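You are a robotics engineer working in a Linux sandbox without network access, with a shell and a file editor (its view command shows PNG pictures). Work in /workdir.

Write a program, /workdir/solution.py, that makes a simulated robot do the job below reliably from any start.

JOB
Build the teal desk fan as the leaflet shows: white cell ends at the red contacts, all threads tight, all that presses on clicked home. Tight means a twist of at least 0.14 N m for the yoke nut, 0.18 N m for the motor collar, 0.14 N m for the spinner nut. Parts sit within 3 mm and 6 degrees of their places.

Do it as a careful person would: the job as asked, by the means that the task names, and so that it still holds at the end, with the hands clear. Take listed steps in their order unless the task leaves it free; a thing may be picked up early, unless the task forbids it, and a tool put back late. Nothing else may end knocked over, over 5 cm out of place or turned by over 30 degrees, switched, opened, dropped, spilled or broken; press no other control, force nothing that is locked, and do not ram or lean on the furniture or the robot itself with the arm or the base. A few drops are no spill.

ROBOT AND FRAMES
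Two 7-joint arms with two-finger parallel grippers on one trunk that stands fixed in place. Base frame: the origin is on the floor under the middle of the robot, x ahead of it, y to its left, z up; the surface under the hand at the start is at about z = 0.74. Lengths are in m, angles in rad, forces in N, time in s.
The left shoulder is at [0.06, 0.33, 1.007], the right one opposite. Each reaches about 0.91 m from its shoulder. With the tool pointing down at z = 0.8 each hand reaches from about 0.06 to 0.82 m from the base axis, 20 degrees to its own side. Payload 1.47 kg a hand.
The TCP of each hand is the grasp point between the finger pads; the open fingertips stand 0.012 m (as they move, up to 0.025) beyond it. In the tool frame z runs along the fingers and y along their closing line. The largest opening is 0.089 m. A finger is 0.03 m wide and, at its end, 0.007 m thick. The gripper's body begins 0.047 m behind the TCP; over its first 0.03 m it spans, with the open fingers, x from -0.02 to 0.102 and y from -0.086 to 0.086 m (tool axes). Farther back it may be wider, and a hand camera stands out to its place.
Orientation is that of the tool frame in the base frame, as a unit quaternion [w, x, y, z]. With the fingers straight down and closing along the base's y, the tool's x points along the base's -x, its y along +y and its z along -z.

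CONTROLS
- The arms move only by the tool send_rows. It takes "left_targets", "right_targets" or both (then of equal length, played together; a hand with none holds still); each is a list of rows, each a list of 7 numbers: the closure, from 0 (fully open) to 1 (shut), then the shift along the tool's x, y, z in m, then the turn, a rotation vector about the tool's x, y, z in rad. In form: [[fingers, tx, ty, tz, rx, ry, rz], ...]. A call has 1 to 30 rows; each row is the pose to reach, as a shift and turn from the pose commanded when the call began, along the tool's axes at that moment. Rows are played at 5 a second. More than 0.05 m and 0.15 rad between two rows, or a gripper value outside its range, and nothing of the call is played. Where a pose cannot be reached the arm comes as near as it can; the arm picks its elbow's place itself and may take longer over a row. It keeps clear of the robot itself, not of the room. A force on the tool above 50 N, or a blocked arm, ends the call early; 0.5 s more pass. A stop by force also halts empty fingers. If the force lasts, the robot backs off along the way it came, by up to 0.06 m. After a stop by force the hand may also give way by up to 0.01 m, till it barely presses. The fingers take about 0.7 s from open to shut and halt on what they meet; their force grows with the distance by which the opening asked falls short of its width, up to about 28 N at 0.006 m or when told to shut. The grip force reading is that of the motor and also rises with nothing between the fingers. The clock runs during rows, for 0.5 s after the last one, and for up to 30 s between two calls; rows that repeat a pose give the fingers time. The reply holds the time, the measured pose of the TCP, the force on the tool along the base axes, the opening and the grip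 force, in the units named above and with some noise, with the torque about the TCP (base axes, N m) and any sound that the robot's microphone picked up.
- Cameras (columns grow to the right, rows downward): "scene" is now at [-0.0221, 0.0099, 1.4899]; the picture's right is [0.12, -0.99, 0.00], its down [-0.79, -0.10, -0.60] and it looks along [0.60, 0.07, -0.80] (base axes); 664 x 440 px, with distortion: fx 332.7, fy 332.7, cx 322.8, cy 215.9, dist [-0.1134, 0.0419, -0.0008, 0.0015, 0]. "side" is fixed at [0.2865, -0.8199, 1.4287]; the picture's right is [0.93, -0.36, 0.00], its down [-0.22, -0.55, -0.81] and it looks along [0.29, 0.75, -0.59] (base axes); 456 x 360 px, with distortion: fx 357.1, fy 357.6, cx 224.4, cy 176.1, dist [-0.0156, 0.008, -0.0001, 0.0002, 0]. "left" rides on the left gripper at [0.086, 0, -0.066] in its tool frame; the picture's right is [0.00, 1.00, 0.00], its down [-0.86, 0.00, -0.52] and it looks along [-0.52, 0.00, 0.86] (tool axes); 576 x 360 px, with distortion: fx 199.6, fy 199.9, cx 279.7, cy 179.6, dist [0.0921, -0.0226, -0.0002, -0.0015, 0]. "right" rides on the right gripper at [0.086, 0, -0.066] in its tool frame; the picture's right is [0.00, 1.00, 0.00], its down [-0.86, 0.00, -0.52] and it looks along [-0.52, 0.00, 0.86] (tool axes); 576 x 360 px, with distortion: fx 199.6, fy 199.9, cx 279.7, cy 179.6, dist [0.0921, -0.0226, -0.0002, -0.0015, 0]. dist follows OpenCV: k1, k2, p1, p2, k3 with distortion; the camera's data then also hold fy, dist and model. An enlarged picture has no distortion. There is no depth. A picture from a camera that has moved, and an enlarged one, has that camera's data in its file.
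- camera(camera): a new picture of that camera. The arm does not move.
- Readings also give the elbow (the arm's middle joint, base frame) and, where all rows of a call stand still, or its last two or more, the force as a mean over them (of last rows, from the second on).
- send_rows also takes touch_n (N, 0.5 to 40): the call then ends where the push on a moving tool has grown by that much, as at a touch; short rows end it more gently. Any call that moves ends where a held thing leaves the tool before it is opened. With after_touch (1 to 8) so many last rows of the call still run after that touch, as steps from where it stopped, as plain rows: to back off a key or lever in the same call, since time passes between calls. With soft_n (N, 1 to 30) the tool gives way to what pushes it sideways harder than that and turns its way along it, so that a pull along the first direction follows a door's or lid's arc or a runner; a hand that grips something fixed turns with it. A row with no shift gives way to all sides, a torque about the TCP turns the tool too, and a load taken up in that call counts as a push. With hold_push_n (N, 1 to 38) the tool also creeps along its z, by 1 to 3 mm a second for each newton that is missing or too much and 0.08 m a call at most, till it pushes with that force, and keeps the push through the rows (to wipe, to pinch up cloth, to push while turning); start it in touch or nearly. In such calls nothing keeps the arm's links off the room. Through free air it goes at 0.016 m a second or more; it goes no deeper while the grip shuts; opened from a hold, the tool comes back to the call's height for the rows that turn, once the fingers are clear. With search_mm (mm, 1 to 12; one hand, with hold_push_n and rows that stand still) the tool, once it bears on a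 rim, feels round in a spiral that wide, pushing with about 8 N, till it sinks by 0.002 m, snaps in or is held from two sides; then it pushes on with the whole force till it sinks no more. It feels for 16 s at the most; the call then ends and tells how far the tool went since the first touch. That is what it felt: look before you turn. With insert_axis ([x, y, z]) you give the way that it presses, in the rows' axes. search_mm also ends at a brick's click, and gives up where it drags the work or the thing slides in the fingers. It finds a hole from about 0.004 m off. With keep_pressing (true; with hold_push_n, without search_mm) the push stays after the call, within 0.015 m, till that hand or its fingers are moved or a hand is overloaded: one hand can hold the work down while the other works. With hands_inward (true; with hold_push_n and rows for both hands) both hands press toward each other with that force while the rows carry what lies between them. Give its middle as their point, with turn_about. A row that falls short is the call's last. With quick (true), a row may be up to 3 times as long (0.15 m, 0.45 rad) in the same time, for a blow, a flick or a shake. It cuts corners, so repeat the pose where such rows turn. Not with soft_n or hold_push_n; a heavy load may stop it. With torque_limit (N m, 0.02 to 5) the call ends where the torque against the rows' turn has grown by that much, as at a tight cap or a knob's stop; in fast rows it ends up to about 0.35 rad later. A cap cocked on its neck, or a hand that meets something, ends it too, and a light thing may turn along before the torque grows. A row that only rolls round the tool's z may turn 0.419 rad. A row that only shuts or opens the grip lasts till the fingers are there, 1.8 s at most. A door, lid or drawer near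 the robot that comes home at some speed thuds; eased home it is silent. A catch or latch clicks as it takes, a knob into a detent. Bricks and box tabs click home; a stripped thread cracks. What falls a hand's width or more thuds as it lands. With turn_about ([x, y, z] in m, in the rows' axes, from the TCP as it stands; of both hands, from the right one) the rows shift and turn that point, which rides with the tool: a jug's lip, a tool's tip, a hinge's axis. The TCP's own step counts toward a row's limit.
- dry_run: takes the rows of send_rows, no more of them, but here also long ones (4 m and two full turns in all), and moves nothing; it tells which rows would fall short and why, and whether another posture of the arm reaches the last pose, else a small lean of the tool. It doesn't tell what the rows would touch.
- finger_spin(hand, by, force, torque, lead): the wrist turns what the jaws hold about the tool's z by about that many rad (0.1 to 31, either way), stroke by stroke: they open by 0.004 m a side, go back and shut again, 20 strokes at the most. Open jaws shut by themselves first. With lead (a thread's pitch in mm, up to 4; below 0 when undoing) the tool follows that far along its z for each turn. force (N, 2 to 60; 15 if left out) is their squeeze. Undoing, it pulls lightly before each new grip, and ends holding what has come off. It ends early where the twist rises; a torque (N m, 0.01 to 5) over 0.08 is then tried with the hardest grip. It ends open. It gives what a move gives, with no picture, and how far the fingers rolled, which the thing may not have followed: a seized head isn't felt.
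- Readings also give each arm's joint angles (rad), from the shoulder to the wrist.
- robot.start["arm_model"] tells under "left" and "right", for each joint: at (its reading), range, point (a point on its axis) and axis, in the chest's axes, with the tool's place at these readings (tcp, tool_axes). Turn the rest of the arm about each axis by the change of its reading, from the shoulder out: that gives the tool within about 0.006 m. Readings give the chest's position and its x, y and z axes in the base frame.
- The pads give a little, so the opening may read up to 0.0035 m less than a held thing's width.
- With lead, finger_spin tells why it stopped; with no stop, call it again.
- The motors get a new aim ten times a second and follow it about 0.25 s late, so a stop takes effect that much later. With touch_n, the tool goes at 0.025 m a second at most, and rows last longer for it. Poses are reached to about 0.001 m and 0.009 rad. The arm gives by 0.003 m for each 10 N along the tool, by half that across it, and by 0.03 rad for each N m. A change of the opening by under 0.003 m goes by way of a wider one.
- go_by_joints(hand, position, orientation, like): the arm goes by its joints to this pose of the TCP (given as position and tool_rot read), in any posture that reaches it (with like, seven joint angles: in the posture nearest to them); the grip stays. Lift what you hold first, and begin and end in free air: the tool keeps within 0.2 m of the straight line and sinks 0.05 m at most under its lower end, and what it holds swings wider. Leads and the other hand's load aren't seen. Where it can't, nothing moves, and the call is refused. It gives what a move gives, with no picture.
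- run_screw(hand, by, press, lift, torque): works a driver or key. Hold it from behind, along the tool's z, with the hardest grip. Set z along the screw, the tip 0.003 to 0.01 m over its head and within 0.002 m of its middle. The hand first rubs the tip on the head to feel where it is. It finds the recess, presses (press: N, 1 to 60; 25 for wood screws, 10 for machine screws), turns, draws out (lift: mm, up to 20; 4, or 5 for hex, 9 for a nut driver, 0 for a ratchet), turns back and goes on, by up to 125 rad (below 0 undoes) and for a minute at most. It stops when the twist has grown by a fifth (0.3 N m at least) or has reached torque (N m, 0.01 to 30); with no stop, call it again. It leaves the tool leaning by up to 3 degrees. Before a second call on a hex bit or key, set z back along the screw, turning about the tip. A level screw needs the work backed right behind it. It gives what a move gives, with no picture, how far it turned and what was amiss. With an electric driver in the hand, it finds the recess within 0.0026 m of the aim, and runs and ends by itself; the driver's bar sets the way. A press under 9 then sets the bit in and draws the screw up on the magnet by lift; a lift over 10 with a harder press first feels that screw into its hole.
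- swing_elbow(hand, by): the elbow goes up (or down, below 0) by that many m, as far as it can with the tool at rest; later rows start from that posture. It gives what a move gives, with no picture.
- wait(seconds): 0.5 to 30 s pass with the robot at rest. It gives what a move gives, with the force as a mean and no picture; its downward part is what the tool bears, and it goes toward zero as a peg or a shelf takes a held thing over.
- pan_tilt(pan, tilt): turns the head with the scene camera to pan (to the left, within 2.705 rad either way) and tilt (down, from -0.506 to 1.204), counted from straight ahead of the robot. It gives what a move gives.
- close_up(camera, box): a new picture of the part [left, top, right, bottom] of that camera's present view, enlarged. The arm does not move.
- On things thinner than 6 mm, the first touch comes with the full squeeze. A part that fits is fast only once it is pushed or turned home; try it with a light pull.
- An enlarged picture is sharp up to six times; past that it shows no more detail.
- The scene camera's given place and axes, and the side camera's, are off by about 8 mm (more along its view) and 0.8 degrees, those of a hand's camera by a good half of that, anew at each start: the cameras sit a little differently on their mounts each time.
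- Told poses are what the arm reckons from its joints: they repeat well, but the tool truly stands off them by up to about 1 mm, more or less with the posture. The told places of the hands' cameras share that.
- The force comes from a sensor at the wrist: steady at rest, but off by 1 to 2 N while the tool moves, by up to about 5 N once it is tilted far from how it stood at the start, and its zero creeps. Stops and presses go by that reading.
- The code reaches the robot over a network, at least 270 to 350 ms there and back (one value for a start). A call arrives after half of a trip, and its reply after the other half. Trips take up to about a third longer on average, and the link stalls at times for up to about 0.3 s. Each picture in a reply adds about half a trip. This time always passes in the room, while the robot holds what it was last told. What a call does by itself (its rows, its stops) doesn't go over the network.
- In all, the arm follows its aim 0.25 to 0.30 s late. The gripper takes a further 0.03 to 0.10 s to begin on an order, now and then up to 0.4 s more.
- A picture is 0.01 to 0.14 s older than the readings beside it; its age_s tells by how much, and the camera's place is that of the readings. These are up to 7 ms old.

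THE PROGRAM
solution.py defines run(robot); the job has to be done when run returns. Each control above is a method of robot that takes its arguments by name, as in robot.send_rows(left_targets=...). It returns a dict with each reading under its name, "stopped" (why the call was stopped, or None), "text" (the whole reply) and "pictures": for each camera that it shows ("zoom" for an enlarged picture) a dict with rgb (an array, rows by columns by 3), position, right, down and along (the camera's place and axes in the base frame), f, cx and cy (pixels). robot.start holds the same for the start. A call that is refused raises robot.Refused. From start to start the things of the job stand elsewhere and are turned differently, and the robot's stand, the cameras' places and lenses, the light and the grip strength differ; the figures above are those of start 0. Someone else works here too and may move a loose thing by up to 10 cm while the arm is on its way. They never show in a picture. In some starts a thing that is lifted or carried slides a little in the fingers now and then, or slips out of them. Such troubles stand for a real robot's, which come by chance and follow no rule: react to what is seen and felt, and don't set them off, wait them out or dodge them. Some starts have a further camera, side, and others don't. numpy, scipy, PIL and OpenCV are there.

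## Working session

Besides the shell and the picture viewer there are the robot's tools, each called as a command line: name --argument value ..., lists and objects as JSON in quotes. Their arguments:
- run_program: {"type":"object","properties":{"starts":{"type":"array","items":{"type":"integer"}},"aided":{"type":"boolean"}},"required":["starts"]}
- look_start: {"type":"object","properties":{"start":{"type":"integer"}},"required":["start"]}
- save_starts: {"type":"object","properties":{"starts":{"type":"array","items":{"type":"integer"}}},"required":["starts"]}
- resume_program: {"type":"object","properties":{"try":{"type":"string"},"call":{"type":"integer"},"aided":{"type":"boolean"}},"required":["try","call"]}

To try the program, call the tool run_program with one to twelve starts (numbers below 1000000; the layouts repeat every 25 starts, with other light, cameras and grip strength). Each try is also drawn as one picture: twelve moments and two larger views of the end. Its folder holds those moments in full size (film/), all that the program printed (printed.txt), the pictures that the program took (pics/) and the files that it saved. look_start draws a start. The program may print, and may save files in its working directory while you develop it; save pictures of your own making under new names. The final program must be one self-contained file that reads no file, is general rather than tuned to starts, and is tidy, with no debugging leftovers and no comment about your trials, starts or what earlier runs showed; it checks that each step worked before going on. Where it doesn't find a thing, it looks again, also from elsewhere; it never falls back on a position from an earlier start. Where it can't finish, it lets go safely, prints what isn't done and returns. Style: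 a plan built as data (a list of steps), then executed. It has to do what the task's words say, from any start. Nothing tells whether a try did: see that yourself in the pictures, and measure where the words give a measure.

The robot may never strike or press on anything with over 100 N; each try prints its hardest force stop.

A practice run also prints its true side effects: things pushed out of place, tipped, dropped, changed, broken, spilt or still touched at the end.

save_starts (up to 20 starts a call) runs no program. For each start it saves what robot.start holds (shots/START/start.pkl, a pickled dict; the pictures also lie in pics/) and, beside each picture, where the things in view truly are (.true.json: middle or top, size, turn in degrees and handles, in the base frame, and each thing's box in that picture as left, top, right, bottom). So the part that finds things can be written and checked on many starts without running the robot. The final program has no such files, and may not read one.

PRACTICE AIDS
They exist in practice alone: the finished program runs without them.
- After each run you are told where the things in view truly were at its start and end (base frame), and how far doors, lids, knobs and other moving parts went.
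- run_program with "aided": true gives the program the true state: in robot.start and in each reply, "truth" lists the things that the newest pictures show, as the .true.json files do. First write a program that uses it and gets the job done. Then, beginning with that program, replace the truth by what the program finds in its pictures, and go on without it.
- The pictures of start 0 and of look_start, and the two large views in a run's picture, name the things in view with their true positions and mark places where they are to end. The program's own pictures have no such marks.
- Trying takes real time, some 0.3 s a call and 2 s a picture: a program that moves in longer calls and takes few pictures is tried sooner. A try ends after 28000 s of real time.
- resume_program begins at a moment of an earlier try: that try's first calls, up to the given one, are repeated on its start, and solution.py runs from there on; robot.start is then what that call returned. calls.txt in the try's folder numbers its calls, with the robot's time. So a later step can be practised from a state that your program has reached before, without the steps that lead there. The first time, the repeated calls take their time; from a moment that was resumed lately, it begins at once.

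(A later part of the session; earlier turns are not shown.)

```bash
cd /workdir; cat src/handler.py src/grips.py
```

```text
# --------------------------------------------------------------------------
# Handling: getting about, picking up, setting down
# --------------------------------------------------------------------------

LEANS = np.radians((0, 15, 28, 38, 46, 53))
SKEWS = (-45, -38, -30, -22, -15, -7, 7, 15, 22, 30, 38, 45)
RIGHTING_LEANS = np.radians((-33, 57))


class Handler:
    def __init__(self, robot):
        self.world = World()
        self.eyes = Eyes(robot, self.world)
        self.arms = [Arm(robot, "left"), Arm(robot, "right")]
        self.site = np.array([0.41, 0.0, TABLE_Z])

    # Getting about

    @staticmethod
    def lifted(arm, T, level):
        """The pose raised to a level, and drawn in as far as the arm needs."""
        T = raised(T, max(0.0, level - T[2, 3]))
        inward = (arm.shoulder - T[:3, 3]) * (1, 1, 0)
        for k in range(20):
            if arm.solve(shifted(T, inward * 0.02 * k)) is not None:
                return shifted(T, inward * 0.02 * k)
        return None

    def passable(self, arm, start, end, need):
        """Whether the way by the joints from start to end keeps clear of everything."""
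        load, but = ((arm.held.shape, arm.hold), [arm.held]) if arm.held else (None, [])
        first, last = (self.world.room(arm, arm.links(q)[0], arm.gap, but, load, q) for q in (start, end))
        count = int(max(np.abs(end - start)[:6].max() / 0.035, abs(end[6] - start[6]) / 0.15)) + 2
        for q in np.linspace(start, end, count + 1)[1:-1]:
            for thing, distance in self.world.room(arm, arm.links(q)[0], arm.gap, but, load, q).items():
                if distance < max(0, min(need, first.get(thing, FAR) - 1.5 * MM, last.get(thing, FAR) - 1.5 * MM)):
                    return False
        return True

    def route(self, arm, goal, need):
        for level in (0, 0.83, 0.86, 0.89, 0.92, 0.95, 0.98, 1.02, 1.06, 1.12, 1.2):
            up, over = (self.lifted(arm, T, level) if level > T[2, 3] + 0.01 else None for T in (arm.pose, goal))
            for stops in ([over], [up], [up, over]) if level else ([],):
                if any(T is None or self.room_now(arm, T) < need for T in stops):
                    continue
                joints = [arm.joints] + [arm.solve(T) for T in stops + [goal]]
                if all(self.passable(arm, a, b, need) for a, b in zip(joints, joints[1:])):
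                    return stops + [goal]
        return None

    def room_now(self, arm, T, gap=None):
        load, but = ((arm.held.shape, arm.hold), [arm.held]) if arm.held else (None, [])
        return self.world.least_room(arm, T, gap or arm.gap, but, load)

    def draw_clear(self, arm):
        """Lifts a hand straight up from between things."""
        heights = np.arange(0, 0.14, 0.015)
        height = next((h for h in heights if self.room_now(arm, raised(arm.aim, h)) > 8 * MM), 0)
        if height:
            self.check(arm, arm.follow(raised(arm.aim, height)))

    def open_up(self, arm):
        """Opens an empty hand fully if there is room."""
        if not arm.held and arm.closure and self.room_now(arm, arm.pose, OPEN) > 8 * MM:
            arm.follow(OPEN)

    def travel(self, arm, goal):
        """Brings a hand to a pose in free air by a clear way, with the other arm out of its way."""
        for other in self.arms:
            if other is not arm and goal is not arm.rest:
                self.park(other)
        if arm.solve(goal) is None:
            raise Trouble(f"the {arm.side} arm cannot reach its next place")
        self.draw_clear(arm)
        stops = self.route(arm, goal, 0.02) or self.route(arm, goal, 0.008)
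        if not stops:
            raise Trouble(f"the {arm.side} arm has no clear way")
        for T in stops:
            self.check(arm, arm.swing(T))
        self.open_up(arm)

    def park(self, arm):
        if norm(arm.pose[:3, 3] - arm.rest[:3, 3]) > 0.02:
            self.travel(arm, arm.rest)

    def check(self, arm, reply):
        """Raises Trouble if a move in free air was cut short or the part has left the hand."""
        if arm.held and (arm.gap < arm.width - 4.5 * MM or "left the tool" in str(reply["stopped"])):
            part, arm.held = arm.held, None
            part.lose(arm.pose[:3, 3])
            raise Trouble(f"the {part.name} has slipped out of the fingers")
        if reply["stopped"]:
            raise Trouble(f"the {arm.side} arm was stopped: {reply['stopped']}")

    # The hand cameras

    def calibrate(self, arm, part):
        pictures = []
        self.park(next(other for other in self.arms if other is not arm))
        toward = math.atan2(*(part.middle - arm.shoulder)[1::-1])
        for roll, ahead, aside in ((-2.4, 0.05, 0.0), (-0.8, 0.02, 0.05), (0.8, 0.07, -0.05), (2.4, 0.03, 0.0)):
            T = tool_down(*part.middle[:2], TABLE_Z + 0.14, toward + roll * arm.sign) @ pose((ahead - 0.05, aside, 0))
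            views = (self.lifted(arm, T, TABLE_Z + height) for height in (0.14, 0.17, 0.2))
            T = next((T for T in views if T is not None and self.world.least_room(arm, T, OPEN) > 0.015), None)
            if T is not None:
                self.travel(arm, T)
                pictures.append(arm.photo(bounds(part.shape, part.pose, part.doubt + 0.015)))
        self.eyes.calibrate(arm, part, pictures)
        self.eyes.glance(arm, arm.photo(), [part])

    # Picking up

    def reachable(self, parts, grasps):
        """Those of grasps(arm, part) that an arm can reach, whatever stands in their way."""
        for arm, part in itertools.product(self.arms, parts):
            for grasp in grasps(arm, part) if arm.sign * part.middle[1] > -0.14 and arm.calibrated else ():
                joints = arm.solve(grasp.tool)
                lookout = None if joints is None else arm.solve(grasp.lookout)
                if lookout is not None and abs(joints[6] - lookout[6]) < 1 and grasp.width + grasp.slack < OPEN:
                    grasp.cost += 0.1 * joints[6] ** 2 + 0.3 * abs(joints[4]) + 2 * norm(grasp.tool[:2, 3] - arm.shoulder[:2])
                    yield grasp

    def hindrances(self, grasp):
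        """What is in the way of a grasp; sets how far the fingers open for it, and adds the cost of a tight fit."""
        arm, part = grasp.arm, grasp.part
        for spare, cost in ((8 * MM, 0.0), (4 * MM, 0.5), (2.2 * MM, 1.5)):
            grasp.gap = min(OPEN, grasp.width + grasp.slack + 2 * spare)
            rooms = [self.world.room(arm, backed(grasp.tool, back), grasp.gap) for back in (0, 0.025, 0.05)]
            rooms.append(self.world.room(arm, grasp.lookout, OPEN))
            rooms.append(self.world.room(arm, raised(grasp.tool, 0.02), grasp.width, [part]))
            least = {thing: min(room.get(thing, FAR) for room in rooms) for thing in set().union(*rooms)}
            least[part] = least.get(part, FAR) + part.doubt + 2 * MM
            least[None] += 0.0 if least[None] < 3 * MM else FAR
            if part.shape is CELL:
                least[self.world.parts["rack"]] = least.get(self.world.parts["rack"], FAR) + self.world.parts["rack"].doubt + 2 * MM
            blocking = {thing for thing, distance in least.items() if distance < 2 * MM}
            if not blocking:
                grasp.cost += cost + 1.5 * ramp(min(d for thing, d in least.items() if thing is not part), 0.015, 0)
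                break
        return blocking

    def best_grasp(self, grasps):
        best = None
        for grasp in sorted(grasps, key=lambda grasp: grasp.cost):
            if best and grasp.cost >= best.cost:
                break
            if not self.hindrances(grasp) and (not best or grasp.cost < best.cost):
                best = grasp
        return best

    def look_at(self, arm, part):
        """Measures a loose part from where the hand is."""
        picture = arm.photo(bounds(part.shape, part.pose, part.doubt + 0.035))
        sight = self.eyes.spot(part, picture, 1.5 * part.doubt + 8 * MM, any_way=part.unsure)
        part.unsure = False
        if sight.score < LIKELY - 0.1 * part.aslant:
            part.lose()
            raise Trouble(f"the {part.name} is not where it was seen")
        self.eyes.settle(part, sight.pose)
        self.eyes.glance(arm, picture, [part])
        if part.shape is CELL:
            part.aslant = self.world.on_rack(part.pose) or part.pose[2, 3] > TABLE_Z + 2 * MM
        if part.aslant:
            here = arm.aim
            aside = max((here @ pose((0, 0.05 * k, -0.01)) for k in BOTH), key=lambda T: self.world.least_room(arm, T, OPEN))
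            self.check(arm, arm.follow(aside))
            part.pose = self.eyes.triangulate(part, [picture, arm.photo(bounds(part.shape, part.pose, 0.02))]).pose
            self.check(arm, arm.follow(here))

    def pick(self, options):
        """Picks a part up by the best of the grasps that options() gives, as seen from close by."""
        grasp = self.best_grasp(options())
        for _ in range(4):
            if grasp is None:
                return None
            arm, part, lookout = grasp.arm, grasp.part, grasp.lookout
            self.travel(arm, lookout)
            self.look_at(arm, part)
            grasps = list(options())
            for other in grasps:
                turn = norm(rotvec(inv(lookout) @ other.tool))
                other.near = other.arm is arm and other.part is part and turn < 0.5 and norm((other.lookout - lookout)[:3, 3]) < 0.04
                other.cost += turn if other.near else 3
            grasp = self.best_grasp(grasps)
            if grasp and grasp.near:
                self.take(grasp)
                return arm
        return None

    def take(self, grasp):
        """Brings the fingers down round a part, shuts them and lifts it."""
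        arm, part = grasp.arm, grasp.part
        self.check(arm, arm.follow(grasp.gap, backed(grasp.tool, grasp.depth + 8 * MM)))
        picture = self.eyes.among_others(part, arm.photo(bounds(part.shape, part.pose, 0.015)))
        sight = fit(part.shape, [picture], part.pose, on_level(part.shape, 2 * MM, 0.02, part.pose), 2 * MM)
        sight.score = score(part.shape, picture, sight)
        trace("last look", part.name, sight.score, sight.agreement, sight.share, sight.values * 1000, sight, picture, part.shape)
        if sight.agreement < 0.35:
            arm.follow(grasp.lookout, OPEN)
            part.doubt = 0.03
            raise Trouble(f"the {part.name} is no longer under the hand")
        reply = arm.follow(grasp.tool, touch_n=7)
        if not reply["stopped"]:
            arm.follow(0.0)
        trace("shut", part.name, arm.gap * 1000, grasp.width * 1000, arm.force, reply["stopped"])
        if reply["stopped"] or not -4 * MM < arm.gap - grasp.width < grasp.slack + 1.5 * MM:
            arm.follow(grasp.gap, grasp.lookout, OPEN)
            part.doubt = 0.01
            raise Trouble(f"the fingers did not get the {part.name}")
        arm.held, arm.hold, arm.width = part, inv(arm.pose) @ grasp.tool @ grasp.hold, grasp.width
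        arm.hold[1, 3] = grasp.hold[1, 3]
        part.aslant = False
        self.check(arm, arm.follow(raised(arm.aim, 0.025)))

    def feel(self, arm):
        """Looks how the part sits in the fingers, in which it may have slid."""
        part, shape = arm.held, arm.held.shape
        picture = arm.photo(bounds(shape, arm.pose @ arm.hold, 12 * MM))
        T, pads = arm.pose @ arm.hold, arm.pose @ pose((0, 0, fingertip(arm.width) - 5 * MM))
        spin = bool(shape.period)
        firm = fit(shape, [picture], T, (2 * MM, 0.3 * MM, 0.3 * MM, 0.001, 0.003, 0.004 * spin), 2 * MM, pads)
        slid = firm
        for sink in (0, 4 * MM):
            start = shifted(T, pads[:3, 2] * sink)
            other = fit_widely(shape, picture, start, (2 * MM, 0.3 * MM, 1.5 * MM, 0.002, 0.08, 0.01 * spin), pads)
            slid = max(slid, other, key=lambda result: result.agreement)
        sight = slid if slid.agreement > firm.agreement + 0.1 else firm
        trace("held", part.name, firm.agreement, firm.values * 1000, "SLID" if sight is not firm else "free", slid.agreement,
              twist(inv(pads) @ slid.pose @ inv(T) @ pads) * 1000, sight, picture, shape)
        if sight.agreement > AGREED:
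            arm.hold = inv(arm.pose) @ sight.pose

    # Finding what is lost

    def viewpoint(self, place, height, turn=0.0):
        """An arm and a pose from which its camera looks down on a place."""
        for arm in sorted(self.arms, key=lambda arm: norm(arm.shoulder - place)):
            toward = math.atan2(*(place - arm.shoulder)[1::-1]) + turn * arm.sign
            for lean, rise in itertools.product((0.35, 0.6, 0.85), (0, 0.04, 0.08, 0.14)):
                T = tool_down(*place, toward, lean)
                T = shifted(T, -T[:3, :3] @ (arm.mount[:3, 3] + arm.mount[:3, 2] * (height + rise)))
                if arm.calibrated and self.world.least_room(arm, T, OPEN) > 0.015:
                    return arm, T
        return None, None

    def examine(self, part, sight):
        """Looks from close by whether what was seen from afar is the lost part."""
        part.pose, part.doubt = sight.pose, 8 * MM
        arm, T = self.viewpoint(part.middle, 0.16 + part.shape.radius)
        if arm is None:
            return sight.score > LIKELY
        self.travel(arm, T)
        sight = self.eyes.spot(part, arm.photo(bounds(part.shape, part.pose, 0.035)), 0.02, any_way=True)
        part.pose, part.doubt = sight.pose, 2 * MM
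        return sight.score > LIKELY + 0.05

    def searches(self, part):
        """Pictures in which a lost part may show, each with the places to try in it."""
        places = self.world.places(1.5 * coarseness(part.shape))
        for arm in self.arms:
            self.park(arm)
        yield self.eyes.overview(), places
        near = self.site if part.last_seen is None else part.last_seen
        spots = sorted(self.world.places(0.19) + (0.08, 0.08, 0), key=lambda spot: norm(spot - near))
        for spot, turn in [(np.r_[near[:2], TABLE_Z], turn) for turn in (0, 1.5, -1.5)] + [(spot, 0) for spot in spots]:
            arm, T = self.viewpoint(spot, 0.28, turn)
            if arm:
                self.travel(arm, T)
                yield arm.photo(grid(spot, 0.16, 0.04)), places[np.linalg.norm(places - spot, axis=1) < 0.2]

    def find(self, part):
        refuted = []
        for picture, places in self.searches(part):
            for sight in self.eyes.candidates(part, picture, places)[:4]:
                middle = apply(sight.pose, part.shape.middle)
                trace("candidate", part.name, sight.score, middle, tilt_of(sight.pose))
                if sight.score > 0.45 and all(norm(middle - other) > 0.015 for other in refuted):
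                    if self.examine(part, sight):
                        return
                    part.pose = None
                    refuted.append(middle)
        raise Trouble(f"the {part.name} is nowhere to be seen")

    # Setting down

    def let_go(self, arm, T, spare=5 * MM):
        """Opens the fingers a little and draws them off the part, which is left at T."""
        part, arm.held = arm.held, None
        part.pose, part.doubt, part.pixel = T, 0.0, None
        back = fingertip(arm.width) - apply(arm.hold, part.shape.corners)[:, 2].min() + 0.025
        self.check(arm, arm.follow(min(OPEN, max(arm.width, arm.gap) + 2 * spare), backed(arm.aim, back)))
        self.open_up(arm)

    @staticmethod
    def releasing(arm, T):
        """The tool pose that puts the held part at T, or as near above it as the hand can come."""
        tool = T @ inv(arm.hold)
        lowest = min(hand_corners(tool, gap)[:, 2].min() for gap in (arm.width, min(OPEN, arm.width + 0.01)))
        return raised(tool, max(0.0, TABLE_Z + MM - lowest))

    def set_down(self, arm, T):
        """Sets what the hand holds on the bench at T."""
        self.travel(arm, raised(self.releasing(arm, T), 0.025))
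        self.feel(arm)
        tool = self.releasing(arm, T)
        self.check(arm, arm.follow(raised(tool, 0.02), raised(tool, 5 * MM)))
        arm.follow(raised(tool, -2.5 * MM), touch_n=3, step=3 * MM)
        trace("set down", (arm.pose - tool)[:3, 3] * 1000, arm.force)
        part = arm.held
        self.let_go(arm, T)
        part.doubt = 3 * MM

    def resting_place(self, arm, rest=None):
        """A free place on the bench for what the hand holds, lying like rest, from which a hand can take it again."""
        part = arm.held
        if rest is None:
            rest = arm.pose @ arm.hold
            rest = rest if toppled(rest) and part.shape is not CELL else np.eye(4)
        rest = grounded(part.shape, rest)
        places = self.world.places(0.02)
        reach = np.linalg.norm(places[:, :2] - arm.shoulder[:2], axis=1)
        radius = np.linalg.norm(apply(rest, part.shape.corners)[:, :2], axis=1).max()
        free = self.world.free_floor(places, [part]) - radius
        off_site = np.linalg.norm(places - self.site, axis=1) - radius
        cost = np.abs(reach - 0.5) + 4 * np.maximum(0, 0.07 - free) + 3 * np.maximum(0, 0.2 - off_site)
        cost += 0.3 * np.linalg.norm(places - arm.pose[:3, 3], axis=1) + np.maximum(0, -arm.sign * places[:, 1])
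        usable = (free > 0.02) & (off_site > 0.12) & (reach > 0.33) & (reach < 0.68)
        heading = heading_of(rest @ inv(arm.hold))
        for place in places[usable][np.argsort(cost[usable])][:200:2]:
            toward = math.atan2(*(place - arm.shoulder)[1::-1])
            for turn in (0, 0.5, -0.5, 1.2, -1.2):
                T = flat(*place, toward + turn - heading) @ rest
                tool = self.releasing(arm, T)
                rooms = (self.world.room(arm, at, OPEN, [part]) for at in (tool, raised(tool, 0.02), backed(tool, 0.06)))
                if all(distance > (0.015 if thing else 0) for room in rooms for thing, distance in room.items()):
                    return T
        raise Trouble(f"there is no free place for the {part.name}")

    def stand_up(self, part):
        """Turns a toppled part back by a quarter turn, if a hand can get at it for that."""
        def grasps(arm, part):
            for grasp in toppled_grasps(arm, part, RIGHTING_LEANS):
                if grasp.tool[:3, 2] @ part.pose[:3, 2] < 0 or part.pose[2, 2] < -0.8:
                    yield grasp

        arm = self.pick(lambda: self.reachable([part], grasps))
        if arm:
            lean = max(RIGHTING_LEANS, key=lambda lean: abs(lean - lean_of(arm.pose)))
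            rest = tool_down(0, 0, 0, 0, lean) @ arm.hold
            self.set_down(arm, self.resting_place(arm, rest if toppled(rest) else np.eye(4)))
            part.doubt, part.unsure = 0.01, True
        return arm

    def fetch(self, part, depth=0):
        """Brings a part that is too far off or hemmed in to a free place, after whatever is in the way."""
        def options(skews=(0,)):
            if toppled(part.pose):
                return self.reachable([part], functools.partial(toppled_grasps, leans=LEANS))
            grips = FETCHING_GRIPS[part.shape]
            return self.reachable([part], functools.partial(named_grasps, grips=grips, leans=LEANS, skews=skews))

        arm = self.pick(options)
        if not arm:
            self.eyes.check_leaflet()
            options = functools.partial(options, (0, *SKEWS) if part.shape.period else (0, -7, 7))
            arm = self.pick(options)
        if arm:
            return self.set_down(arm, self.resting_place(arm))
        loose = set(self.world.loose()) - {part}
        blocking = [things for things in map(self.hindrances, sorted(options(), key=lambda grasp: grasp.cost)) if things <= loose]
        if not blocking or depth > 1:
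            raise Trouble(f"the {part.name} cannot be reached")
        for other in min(blocking, key=len):
            self.fetch(other, depth + 1)


# --------------------------------------------------------------------------
# Ways to take hold of the parts
# --------------------------------------------------------------------------

@dataclass(frozen=True)
class Grip:
    """The fingers close on width round the place at, their tips as low as tip (mm, in the part's frame).

    turns are the sides (degrees) on which the hand's camera may be.
    """
    width: float
    tip: float
    turns: tuple = (0,)
    at: tuple = (0, 0)
    cost: float = 0.0

    def tool(self, turn, lean=0.0):
        """The tool's pose in the part's frame."""
        heel = 11.5 * np.clip(lean / 0.6, -1, 1)
        height = self.tip + (15.5 - abs(heel)) * abs(math.sin(lean))
        tips = tool_down(self.at[0] * MM, self.at[1] * MM, height * MM, math.radians(turn), lean)
        return tips @ pose((heel * MM, 0, -fingertip(self.width * MM)))


EVERY_SIDE = tuple(range(0, 360, 15))

FITTING_GRIPS = {
    BASE: [Grip(73.3, 12.5, (90, 270), (0, -4))],
    WEIGHT: [Grip(64, 10.5, (0,)), Grip(12, 12, (90,), cost=0.5)],
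    CELL: [Grip(18.4, 3.5, (0, 180))],
    BOARD: [Grip(49.7, 15, (90,)), Grip(21.2, 7, (0,), cost=1.0)],
    SHELL: [Grip(8, 33.5, EVERY_SIDE, (0, 14))],
    KNOB: [Grip(20, 3)],
    YOKE: [Grip(8, 68, (90, 270), (76, 0))],
    NUT: [Grip(30, 5)],
    DRUM: [Grip(38, 7, (90,)), Grip(38, 7, (60, 75, 105, 120), cost=0.5), Grip(38, 7, (0, 30, 150), cost=1.0)],
    CLIP: [Grip(31, 4, (0, 180), (6, 0))],
    MOTOR: [Grip(22, 17.5, (90,))],
    COLLAR: [Grip(46.3, 4)],
    IMPELLER: [Grip(26, 12.7, (0, 18, 36, 54))],
    SPINNER: [Grip(22.4, 2.5)],
    GRILLE: [Grip(42.2, 25)],
    CAP: [Grip(38, 6.5)],
}

FETCHING_GRIPS = {
    **FITTING_GRIPS,
    WEIGHT: [Grip(12, 3, (90,)), Grip(64, 3, (0,), cost=0.3)],
    CELL: [Grip(18.4, tip, (0, 180), (x, 0), abs(x) / 20 + tip / 5) for x in (0, -12, 12, -24, 24) for tip in (3.5, 6.5)],
    BOARD: [Grip(49.7, 12, (90,)), Grip(21.2, 3, (0,))],
    YOKE: [Grip(8, 55, (90, 270), (76, 0)), Grip(26, 55, (0, 180), (76, 0), cost=0.3)],
    DRUM: [Grip(38, 6, EVERY_SIDE[:12])],
    CLIP: [Grip(14, 2.5, (90,)), Grip(31, 2.5, (0,))],
    MOTOR: [Grip(22, 4, (90,)), Grip(28, 4, (0, 15, 30, 150, 165))],
    CAP: [Grip(38, 2.5)],
}

HANDLES = {YOKE: slice(1, 3), BOARD: slice(2), COLLAR: slice(1, 2)}



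def likenesses(shape, T):
    """The poses in which a shape looks as it does at T."""
    step = shape.period or math.radians(15)
    return [T @ flat(yaw=k * step) for k in range(round(2 * math.pi / step))]


def toppled(T):
    return tilt_of(T) > 0.6


@dataclass
class Grasp:
    """hold is the part's pose in the tool's frame. The fingers may meet it up to slack sooner than at width."""
    arm: Arm
    part: Part
    tool: np.ndarray
    hold: np.ndarray
    width: float
    cost: float
    slack: float = 0.0
    gap: float = OPEN
    near: bool = False

    @property
    def depth(self):
        """How far the hand must draw back for its fingertips to be clear of the part."""
        return fingertip(self.width) - apply(self.hold, self.part.shape.corners)[:, 2].min()

    @property
    def lookout(self):
        return backed(self.tool, max(self.depth + 0.035, 0.9 * self.part.shape.radius + 0.01))


def named_grasps(arm, part, grips, leans=(0.0,), skews=(0,)):
    """The grasps that grips stand for. With a skew (degrees) the closing fingers turn the part into line."""
    for grip, lean, skew in itertools.product(grips, leans, skews):
        slack = 0.7 * MM * abs(skew) if part.shape.period else 0.0
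        for turn in grip.turns:
            tool, hold = grip.tool(turn + skew, lean), inv(grip.tool(turn, lean))
            for T in likenesses(part.shape, part.pose):
                yield Grasp(arm, part, T @ tool, hold, grip.width * MM, grip.cost + 2 * lean + abs(skew) / 10, slack)


def toppled_grasps(arm, part, leans):
    """Grasps whose closing line is the axis about which the part has fallen over."""
    top, shape = part.pose[:3, 2], part.shape
    floor = apply(part.pose, shape.corners)[:, 2].min()
    if top[2] > -0.8:
        headings = [math.atan2(top[1], top[0]) + k * math.pi for k in (0, 1)]
    else:
        headings = yaw_of(part.pose) + np.arange(0, 2 * math.pi, shape.period or math.radians(15))
    for solid, heading, lean in itertools.product(shape.solids[HANDLES.get(shape, slice(1))], headings, leans):
        corners = apply(inv(flat(yaw=heading)) @ part.pose, solid.corners)
        x, y, z = (corners.min(0) + corners.max(0)) / 2
        grip = Grip(np.ptp(corners[:, 1]) / MM, max(2.5, (z - floor) / MM - 12))
        tool = flat(yaw=heading) @ flat(x, y, floor) @ grip.tool(0, lean)
        yield Grasp(arm, part, tool, inv(tool) @ part.pose, grip.width * MM, abs(lean))
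```

```bash
cd /workdir; cat src/geom.py src/world.py src/eyes.py
```

```text
"""Builds the teal desk fan of the leaflet with a two-armed robot."""
import copy
import functools
import itertools
import math
import re
from dataclasses import dataclass, field

import cv2
import numpy as np
from numpy.linalg import inv
from scipy.ndimage import maximum_filter1d
from scipy.optimize import least_squares
from scipy.spatial import cKDTree
from scipy.spatial.transform import Rotation
from scipy.stats import qmc

MM = 0.001
TABLE_Z = 0.74
UP = np.array([0.0, 0.0, 1.0])


# --------------------------------------------------------------------------
# Poses (4 x 4 matrices)
# --------------------------------------------------------------------------

def pose(position=(0, 0, 0), rotvec=(0, 0, 0)):
    T = np.eye(4)
    T[:3, :3] = cv2.Rodrigues(np.array(rotvec, float))[0]
    T[:3, 3] = position
    return T


def flat(x=0.0, y=0.0, z=0.0, yaw=0.0):
    c, s = math.cos(yaw), math.sin(yaw)
    return np.array([[c, -s, 0, x], [s, c, 0, y], [0, 0, 1, z], [0, 0, 0, 1.0]])


def flat_mm(x=0.0, y=0.0, z=0.0, degrees=0.0):
    return flat(x * MM, y * MM, z * MM, math.radians(degrees))


def apply(T, points):
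    return np.asarray(points) @ T[:3, :3].T + T[:3, 3]


def rotvec(T):
    return Rotation.from_matrix(T[:3, :3]).as_rotvec()


def twist(T):
    return np.r_[T[:3, 3], rotvec(T)]


def nudge(six):
    return pose(six[:3], six[3:])


def yaw_of(T):
    return math.atan2(T[1, 0], T[0, 0])


def tilt_of(T):
    return math.acos(min(1.0, max(-1.0, T[2, 2])))


def wrap(angle, period=2 * math.pi):
    return (angle + period / 2) % period - period / 2


def norm(v):
    return float(np.linalg.norm(v))


def shifted(T, shift):
    out = T.copy()
    out[:3, 3] += shift
    return out


def raised(T, height):
    return shifted(T, UP * height)


def ramp(x, zero, one):
    return np.clip((x - zero) / (one - zero), 0, 1)


def grid(centre, radius, step):
    """Places on a level square grid within a circle."""
    count = int(radius / step)
    xy = np.mgrid[-count:count + 1, -count:count + 1].reshape(2, -1).T * step
    xy = xy[np.linalg.norm(xy, axis=1) <= radius + 1e-9]
    return np.c_[xy, np.zeros(len(xy))] + centre


# --------------------------------------------------------------------------
# What is where, and how much room the hands have
# --------------------------------------------------------------------------

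STOCK = dict(base=BASE, shell=SHELL, drum=DRUM, grille=GRILLE, yoke=YOKE, impeller=IMPELLER,
             cell1=CELL, cell2=CELL, rack=RACK, board=BOARD, collar=COLLAR, motor=MOTOR, spinner=SPINNER,
             nut=NUT, knob1=KNOB, knob2=KNOB, cap=CAP, weight1=WEIGHT, weight2=WEIGHT, clip1=CLIP, clip2=CLIP)
FAR = 0.04


@dataclass(eq=False)
class Part:
    name: str
    shape: Shape
    pose: np.ndarray = None
    doubt: float = 0.0
    fitted: bool = False
    pixel: np.ndarray = None
    last_seen: np.ndarray = None
    aslant: bool = False
    unsure: bool = False

    def lose(self, near=None):
        self.last_seen = self.middle if near is None else near
        self.pose, self.pixel, self.aslant = None, None, False

    @property
    def middle(self):
        return apply(self.pose, self.shape.middle)


def bounds(shape, T, margin=0.0):
    """The corners of a box round a shape."""
    low, high = shape.corners.min(0) - margin, shape.corners.max(0) + margin
    return apply(T, list(itertools.product(*zip(low, high))))


class World:
    def __init__(self):
        self.parts = {name: Part(name, shape) for name, shape in STOCK.items()}
        self.leaflet = Part("leaflet", LEAFLET, doubt=0.015)
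        self.bench = None

    def standing(self, but=()):
        """Everything whose place is known."""
        return [part for part in (self.leaflet, *self.parts.values()) if part.pose is not None and part not in but]

    def loose(self):
        return [part for part in self.standing() if not part.fitted and part.shape not in (LEAFLET, RACK)]

    def fan(self):
        return [part for part in self.standing() if part.fitted]

    def move_fan(self, part, T):
        """Notes that the fan stands so that this part of it is at T."""
        change = T @ inv(part.pose)
        for other in self.fan():
            other.pose = change @ other.pose

    def on_rack(self, T):
        """Whether a cell at T overlaps the rack."""
        rack = self.parts["rack"].pose
        axis = apply(T, [(x * MM, 0, 0) for x in (-22, 0, 22)])
        return rack is not None and np.all(np.abs(apply(inv(rack), axis)[:, :2]) < RACK.corners.max(0)[:2], 1).any()

    def places(self, step):
        """A grid over the part of the bench on which things may lie."""
        xy = np.mgrid[-0.39:0.37:step, -0.58:0.58:step].reshape(2, -1).T
        return apply(self.bench, np.c_[xy, np.zeros(len(xy))])

    def gaps(self, T, boxes, but=(), mirrored=False):
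        """How far boxes (in the frame T) are from each thing that is near."""
        back, near = inv(T), {}
        parts = self.standing(but)
        fold = (lambda points: np.c_[points[:, 0], np.abs(points[:, 1]), points[:, 2]]) if mirrored else np.asarray
        rough = box_distance(boxes, fold(apply(back, [part.middle for part in parts])))
        for part, distance in zip(parts, rough):
            if distance < part.shape.radius + FAR:
                near[part] = box_distance(boxes, fold(apply(back @ part.pose, part.shape.cloud))).min() - part.doubt
        return near

    def room(self, arm, T, gap, but=(), load=None, joints=None):
        """The room round a hand at T, with its arm and what it carries, by thing; None stands for the furniture."""
        near = self.gaps(T, hand_boxes(round(gap, 3)), but, mirrored=True)
        joints = arm.solve(T) if joints is None else joints
        if joints is None:
            return {None: -1.0}
        _, elbow, wrist = arm.links(joints)
        limb, outline = np.linspace(elbow, wrist, 6), hand_corners(T, gap)
        walls = [(BENCH.corners.max(0)[:2] - apply(inv(self.bench), points)[:, :2]).min() - thick
                 for points, thick in ((outline, 0.0), (limb, 0.065))]
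        near[None] = min(*walls, limb[:, 2].min() - TABLE_Z - 0.07, outline[:, 2].min() - TABLE_Z + 2 * MM)
        for part in self.standing(but):
            if np.linalg.norm(limb - part.middle, axis=1).min() < part.shape.radius + 0.1:
                cloud = apply(part.pose, part.shape.cloud[::3])
                near[part] = min(near.get(part, FAR), np.linalg.norm(cloud - limb[:, None], axis=2).min() - 0.065)
        if load is not None:
            shape, hold = load
            box = np.array([[shape.corners.min(0), shape.corners.max(0)]])
            for part, distance in self.gaps(T @ hold, box, but).items():
                near[part] = min(near.get(part, FAR), distance)
            near[None] = min(near[None], bounds(shape, T @ hold)[:, 2].min() - TABLE_Z)
        return near

    def least_room(self, *arguments, **options):
        return min(FAR, *self.room(*arguments, **options).values())

    def free_floor(self, places, but=()):
        """For each place on the bench, how far the nearest thing or edge is."""
        free = (BENCH.corners.max(0)[:2] - np.abs(apply(inv(self.bench), places)[:, :2])).min(1)
        for part in self.standing(but):
            tree = cKDTree(apply(part.pose, part.shape.cloud)[:, :2])
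            free = np.minimum(free, tree.query(places[:, :2])[0] - part.doubt)
        return free


# --------------------------------------------------------------------------
# Looking: the survey of the bench, close looks, and the hand cameras' mounts
# --------------------------------------------------------------------------

LIKELY = 0.55
AGREED = 0.5
MOUNT_SPREAD = (5 * MM, 5 * MM, 8 * MM, 0.012, 0.012, 0.012)


class Eyes:
    def __init__(self, robot, world):
        self.robot, self.world = robot, world
        self.scene = Camera(robot, "scene")
        self.survey_view, self.landmarks = None, []

    def find_bench(self):
        """Finds the leaflet and, by it, the bench."""
        self.robot.pan_tilt(pan=0.0, tilt=0.9)
        picture = self.scene.photo()
        start = search(LEAFLET, picture, grid((0.85, 0, TABLE_Z), 0.25, 0.01), yaws=(-0.05, 0, 0.05), keep=1)[0]
        self.world.leaflet.pose = fit(LEAFLET, [picture], start, on_level(LEAFLET), 0.02).pose
        picture.screen(LEAFLET, self.world.leaflet.pose)
        places = grid(apply(self.world.leaflet.pose, (-0.22, 0, 0)), 0.1, 0.01)
        start = search(BENCH, picture, places, yaws=(-0.02, 0, 0.02), keep=1)[0]
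        self.world.bench = fit(BENCH, [picture], start, on_level(BENCH), 0.02).pose

    def check_leaflet(self):
        """Measures the leaflet's place anew, with what has been learnt about the scene camera."""
        leaflet = self.world.leaflet
        picture = self.scene.photo(bounds(LEAFLET, leaflet.pose, 0.03))
        sight = fit(LEAFLET, [picture], leaflet.pose, on_level(LEAFLET), 0.015)
        trace("leaflet", "", sight.agreement, sight.values * 1000, sight, picture, LEAFLET)
        leaflet.pose, leaflet.doubt = sight.pose, 3 * MM

    def overview(self):
        """The whole bench as the scene camera shows it."""
        corners = [[(x + i, y + k, z) for i in (0, 0.42) for k in (0, 0.42) for z in (0, 0.03)]
                   for x in (-0.42, -0.02) for y in (-0.6, -0.21, 0.18)]
        tiles = [self.scene.enlarge(apply(self.world.bench, tile)) for tile in corners]
        return Picture(mosaic(tiles), self.scene.correction, self.scene.cast)

    def survey(self):
        """Looks over the whole bench for all parts."""
        picture = self.survey_view = self.overview()
        self.sort_out(picture, list(self.world.parts.values()), self.world.places, 0.012)
        for part in self.world.standing([self.world.leaflet]):
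            part.pixel = picture.project(part.middle)

    def candidates(self, part, picture, places):
        """What could be a lost part in a picture, in any way that it may lie, best first."""
        for other in self.world.standing():
            picture.screen(other.shape, other.pose)
        sights = [sight for rest in rests(part.shape) for sight in sightings(part.shape, picture, places, rest, 3)]
        return sorted(sights, key=lambda sight: -sight.score)

    def sort_out(self, picture, wanted, places, doubt):
        """Gives the wanted parts the likeliest of what the picture shows, the large ones first."""
        picture.screen(LEAFLET, self.world.leaflet.pose)
        large = [part for part in wanted if part.shape.radius > 0.05 or part.shape in (CELL, RACK)]
        for group in [[part] for part in large] + [[part for part in wanted if part not in large]]:
            seen = {shape: sightings(shape, picture, places(1.5 * coarseness(shape)), keep=2 + 4 * (len(group) > 1))
                    for shape in {part.shape for part in group}}
            while group:
                rated = [(score(part.shape, picture, sight), part, sight) for part in group for sight in seen[part.shape]]
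                value, part, sight = max(rated, key=lambda item: item[0], default=(0, None, None))
                if value < (0.4 if part and part.shape is CELL else LIKELY):
                    break
                part.pose, part.doubt = sight.pose, doubt
                picture.screen(part.shape, part.pose)
                group = [other for other in group if other is not part]
                trace("seen", part.name, value, sight, picture, part.shape)
        for part in wanted:
            if part.shape is CELL and part.pose is not None and self.world.on_rack(part.pose):
                ray = picture.camera[:3, 3] - part.middle
                part.pose, part.aslant = shifted(part.pose, ray * RACK_FLOOR / ray[2]), True

    def settle(self, part, T, doubt=0.0):
        """Notes a well measured pose, and corrects by it what only the scene camera has seen."""
        moved = part.pose is None or norm(T[:2, 3] - part.pose[:2, 3]) > 2 * part.doubt + 5 * MM
        part.pose, part.doubt = T, doubt
        pixel, part.pixel = part.pixel, None
        if pixel is None or moved:
            return
        self.landmarks.append((pixel, part.middle))
        pixels, points = (np.array(x) for x in zip(*self.landmarks))
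        view = self.survey_view

        def misses(x):
            seen = view.pixels(apply(inv(view.told @ nudge(x)), points))
            return np.r_[(seen - pixels).ravel() / 1.5, x / (0.008, 0.008, 0.012, 0.014, 0.014, 0.014)]

        self.scene.correction = nudge(least_squares(misses, np.zeros(6), loss="soft_l1", x_scale=0.01).x)
        view.camera = view.told @ self.scene.correction
        for other in self.world.standing():
            if other.pixel is not None:
                ray = view.camera[:3, :3] @ np.r_[(other.pixel - view.centre) / view.f, 1]
                middle = view.camera[:3, 3] + ray * (other.middle[2] - view.camera[2, 3]) / ray[2]
                other.pose = shifted(other.pose, middle - other.middle)
                other.doubt = min(other.doubt, 2 * MM + 0.02 * np.linalg.norm(points - middle, axis=1).min())

    def among_others(self, part, picture):
        """The picture, with the well known things near a part noted in it."""
        view = copy.copy(picture)
        view.screens, view.taken, view.clues = list(picture.screens), picture.taken.copy(), {}
        for other in self.world.standing([part]):
            if other.doubt < 5 * MM and other.shape is not RACK and norm(other.middle - part.middle) < 0.25:
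                view.screen(other.shape, other.pose)
        return view

    def spot(self, part, picture, radius, any_way=False):
        """Finds a loose part within radius of where it is thought to lie."""
        view, shape = self.among_others(part, picture), part.shape
        centre = np.r_[part.middle[:2], TABLE_Z]
        places = grid(centre, radius, 1.5 * coarseness(shape))
        ways = rests(shape) if any_way else [shifted(part.pose, -centre)]
        poses = [T for rest in ways for T in search(shape, view, places, rest, keep=2 + 2 * (radius > 0.04))]
        sight = max((polish(shape, view, T) for T in poses), key=lambda result: result.score)
        trace("spot", part.name, sight.score, sight, view, shape)
        return sight

    def locate(self, part, picture, mark=None):
        """Fits a fitted part's place on its level, where the other parts of the fan may hide it."""
        view, mark = copy.copy(picture), mark or part.shape
        view.screens, view.taken = list(picture.screens), picture.taken.copy()
        for other in self.world.fan():
            if other is not part:
                view.screen(other.shape, other.pose)
        sight = fit_widely(mark, view, part.pose, on_level(mark, 2 * MM, 0.025))
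        if sight.agreement < AGREED:
            wider = fit_widely(mark, view, part.pose, on_level(mark, 4 * MM, 0.07))
            sight = max(sight, fit_widely(mark, view, wider.pose, on_level(mark, MM, 0.01)), key=lambda one: one.agreement)
        trace("locate", part.name, sight.agreement, sight.share, twist(inv(part.pose) @ sight.pose) * 1000, sight, view, mark)
        return sight

    def find_fan(self):
        """Finds the fan with the scene camera."""
        shell = self.world.parts["shell"]
        part = shell if shell.fitted else self.world.parts["base"]
        picture, centre = self.overview(), np.r_[part.middle[:2], TABLE_Z]
        for other in self.world.loose():
            picture.screen(other.shape, other.pose)
        places = grid(centre, 0.12, 1.5 * coarseness(part.shape))
        poses = search(part.shape, picture, places, shifted(part.pose, -centre), np.linspace(-0.6, 0.6, 9), 4)
        sight = max((polish(part.shape, picture, T) for T in poses), key=lambda result: result.score)
        trace("fan", part.name, sight.score, twist(inv(part.pose) @ sight.pose) * 1000, sight, picture, part.shape)
        if sight.score > 0.4:
            self.world.move_fan(part, sight.pose)

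    def triangulate(self, part, pictures):
        """Fits the height and slant of a part, too, from pictures taken at different places."""
        views, shape = [self.among_others(part, picture) for picture in pictures], part.shape
        frame = part.pose @ pose(shape.middle)
        spread = (0.01, 0.01, 0.01, 0.0 if shape is CELL else 0.2, 0.2, 0.2 if shape.period else 0.0)
        ray = views[0].camera[:3, 3] - part.middle
        starts = [shifted(frame @ pose(rotvec=(0, pitch, 0)) @ pose(-shape.middle), ray / ray[2] * rise)
                  for pitch in (-0.2, 0, 0.2) for rise in (-6 * MM, 0, 6 * MM)]
        sight = max((fit(shape, views, T, spread, 3 * MM, T @ pose(shape.middle)) for T in starts),
                    key=lambda result: result.agreement)
        trace("triangulate", part.name, sight.agreement, sight.pose[:3, 3] * 1000, tilt_of(sight.pose), sight, views[0], shape)
        return sight

    def glance(self, arm, picture, but=()):
        """Improves the places of the parts that only the scene camera has seen so far."""
        for part in self.world.standing(but):
            in_view = picture.shows(picture.project(bounds(part.shape, part.pose))).all()
            if part.pixel is not None and in_view and picture.grain(part.middle) < 1.3 * MM:
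                sight = self.spot(part, picture, 1.5 * part.doubt + 4 * MM)
                if sight.score > 0.7 and sight.share > 0.8:
                    self.settle(part, sight.pose, 1.5 * MM)

    def calibrate(self, arm, part, pictures):
        """Works out how a hand's camera sits from pictures of one part taken from several sides."""
        sights = [self.spot(part, picture, 0.04) for picture in pictures]
        views = [(picture, sight) for picture, sight in zip(pictures, sights) if sight.score > 0.45]
        if len(views) < 3:
            raise Trouble(f"the {arm.side} hand's camera does not show the {part.name}")
        start = views[0][1].pose
        marks = bounds(part.shape, np.eye(4))
        spread = np.array([*on_level(part.shape), *MOUNT_SPREAD])

        def placing(x):
            return [inv(picture.told @ nudge(x[6:])) @ start @ nudge(x[:6]) for picture, _ in views]

        def misses(x):
            return np.concatenate([x] + [(picture.pixels(apply(place, marks)) - picture.project(apply(sight.pose, marks))).ravel() / 8
                                         for (picture, sight), place in zip(views, placing(x * spread))])

        rough = least_squares(misses, np.zeros(12), loss="soft_l1").x * spread
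        pictures = [picture for picture, _ in views]
        sight_line = np.mean([apply(place, part.shape.middle) for place in placing(rough)], 0)
        guesses = [rough + np.r_[np.zeros(6), sight_line / norm(sight_line) * depth * MM, 0, 0, 0] for depth in range(-12, 13, 3)]
        for _ in range(2):
            results = [(adjust(part.shape, pictures, lambda x: placing(guess + x), spread, 2.5 * MM), guess) for guess in guesses]
            result, guess = max(results, key=lambda item: item[0].agreement)
            agreement, values = result.agreement, guess + result.values
            guesses = [values]
        trace("calibrate", arm.side, agreement, values[6:] * 1000)
        if agreement < 0.4:
            raise Trouble(f"the pictures of the {part.name} do not agree with each other")
        arm.camera.correction, arm.calibrated = nudge(values[6:]), True
        self.settle(part, start @ nudge(values[:6]))
```

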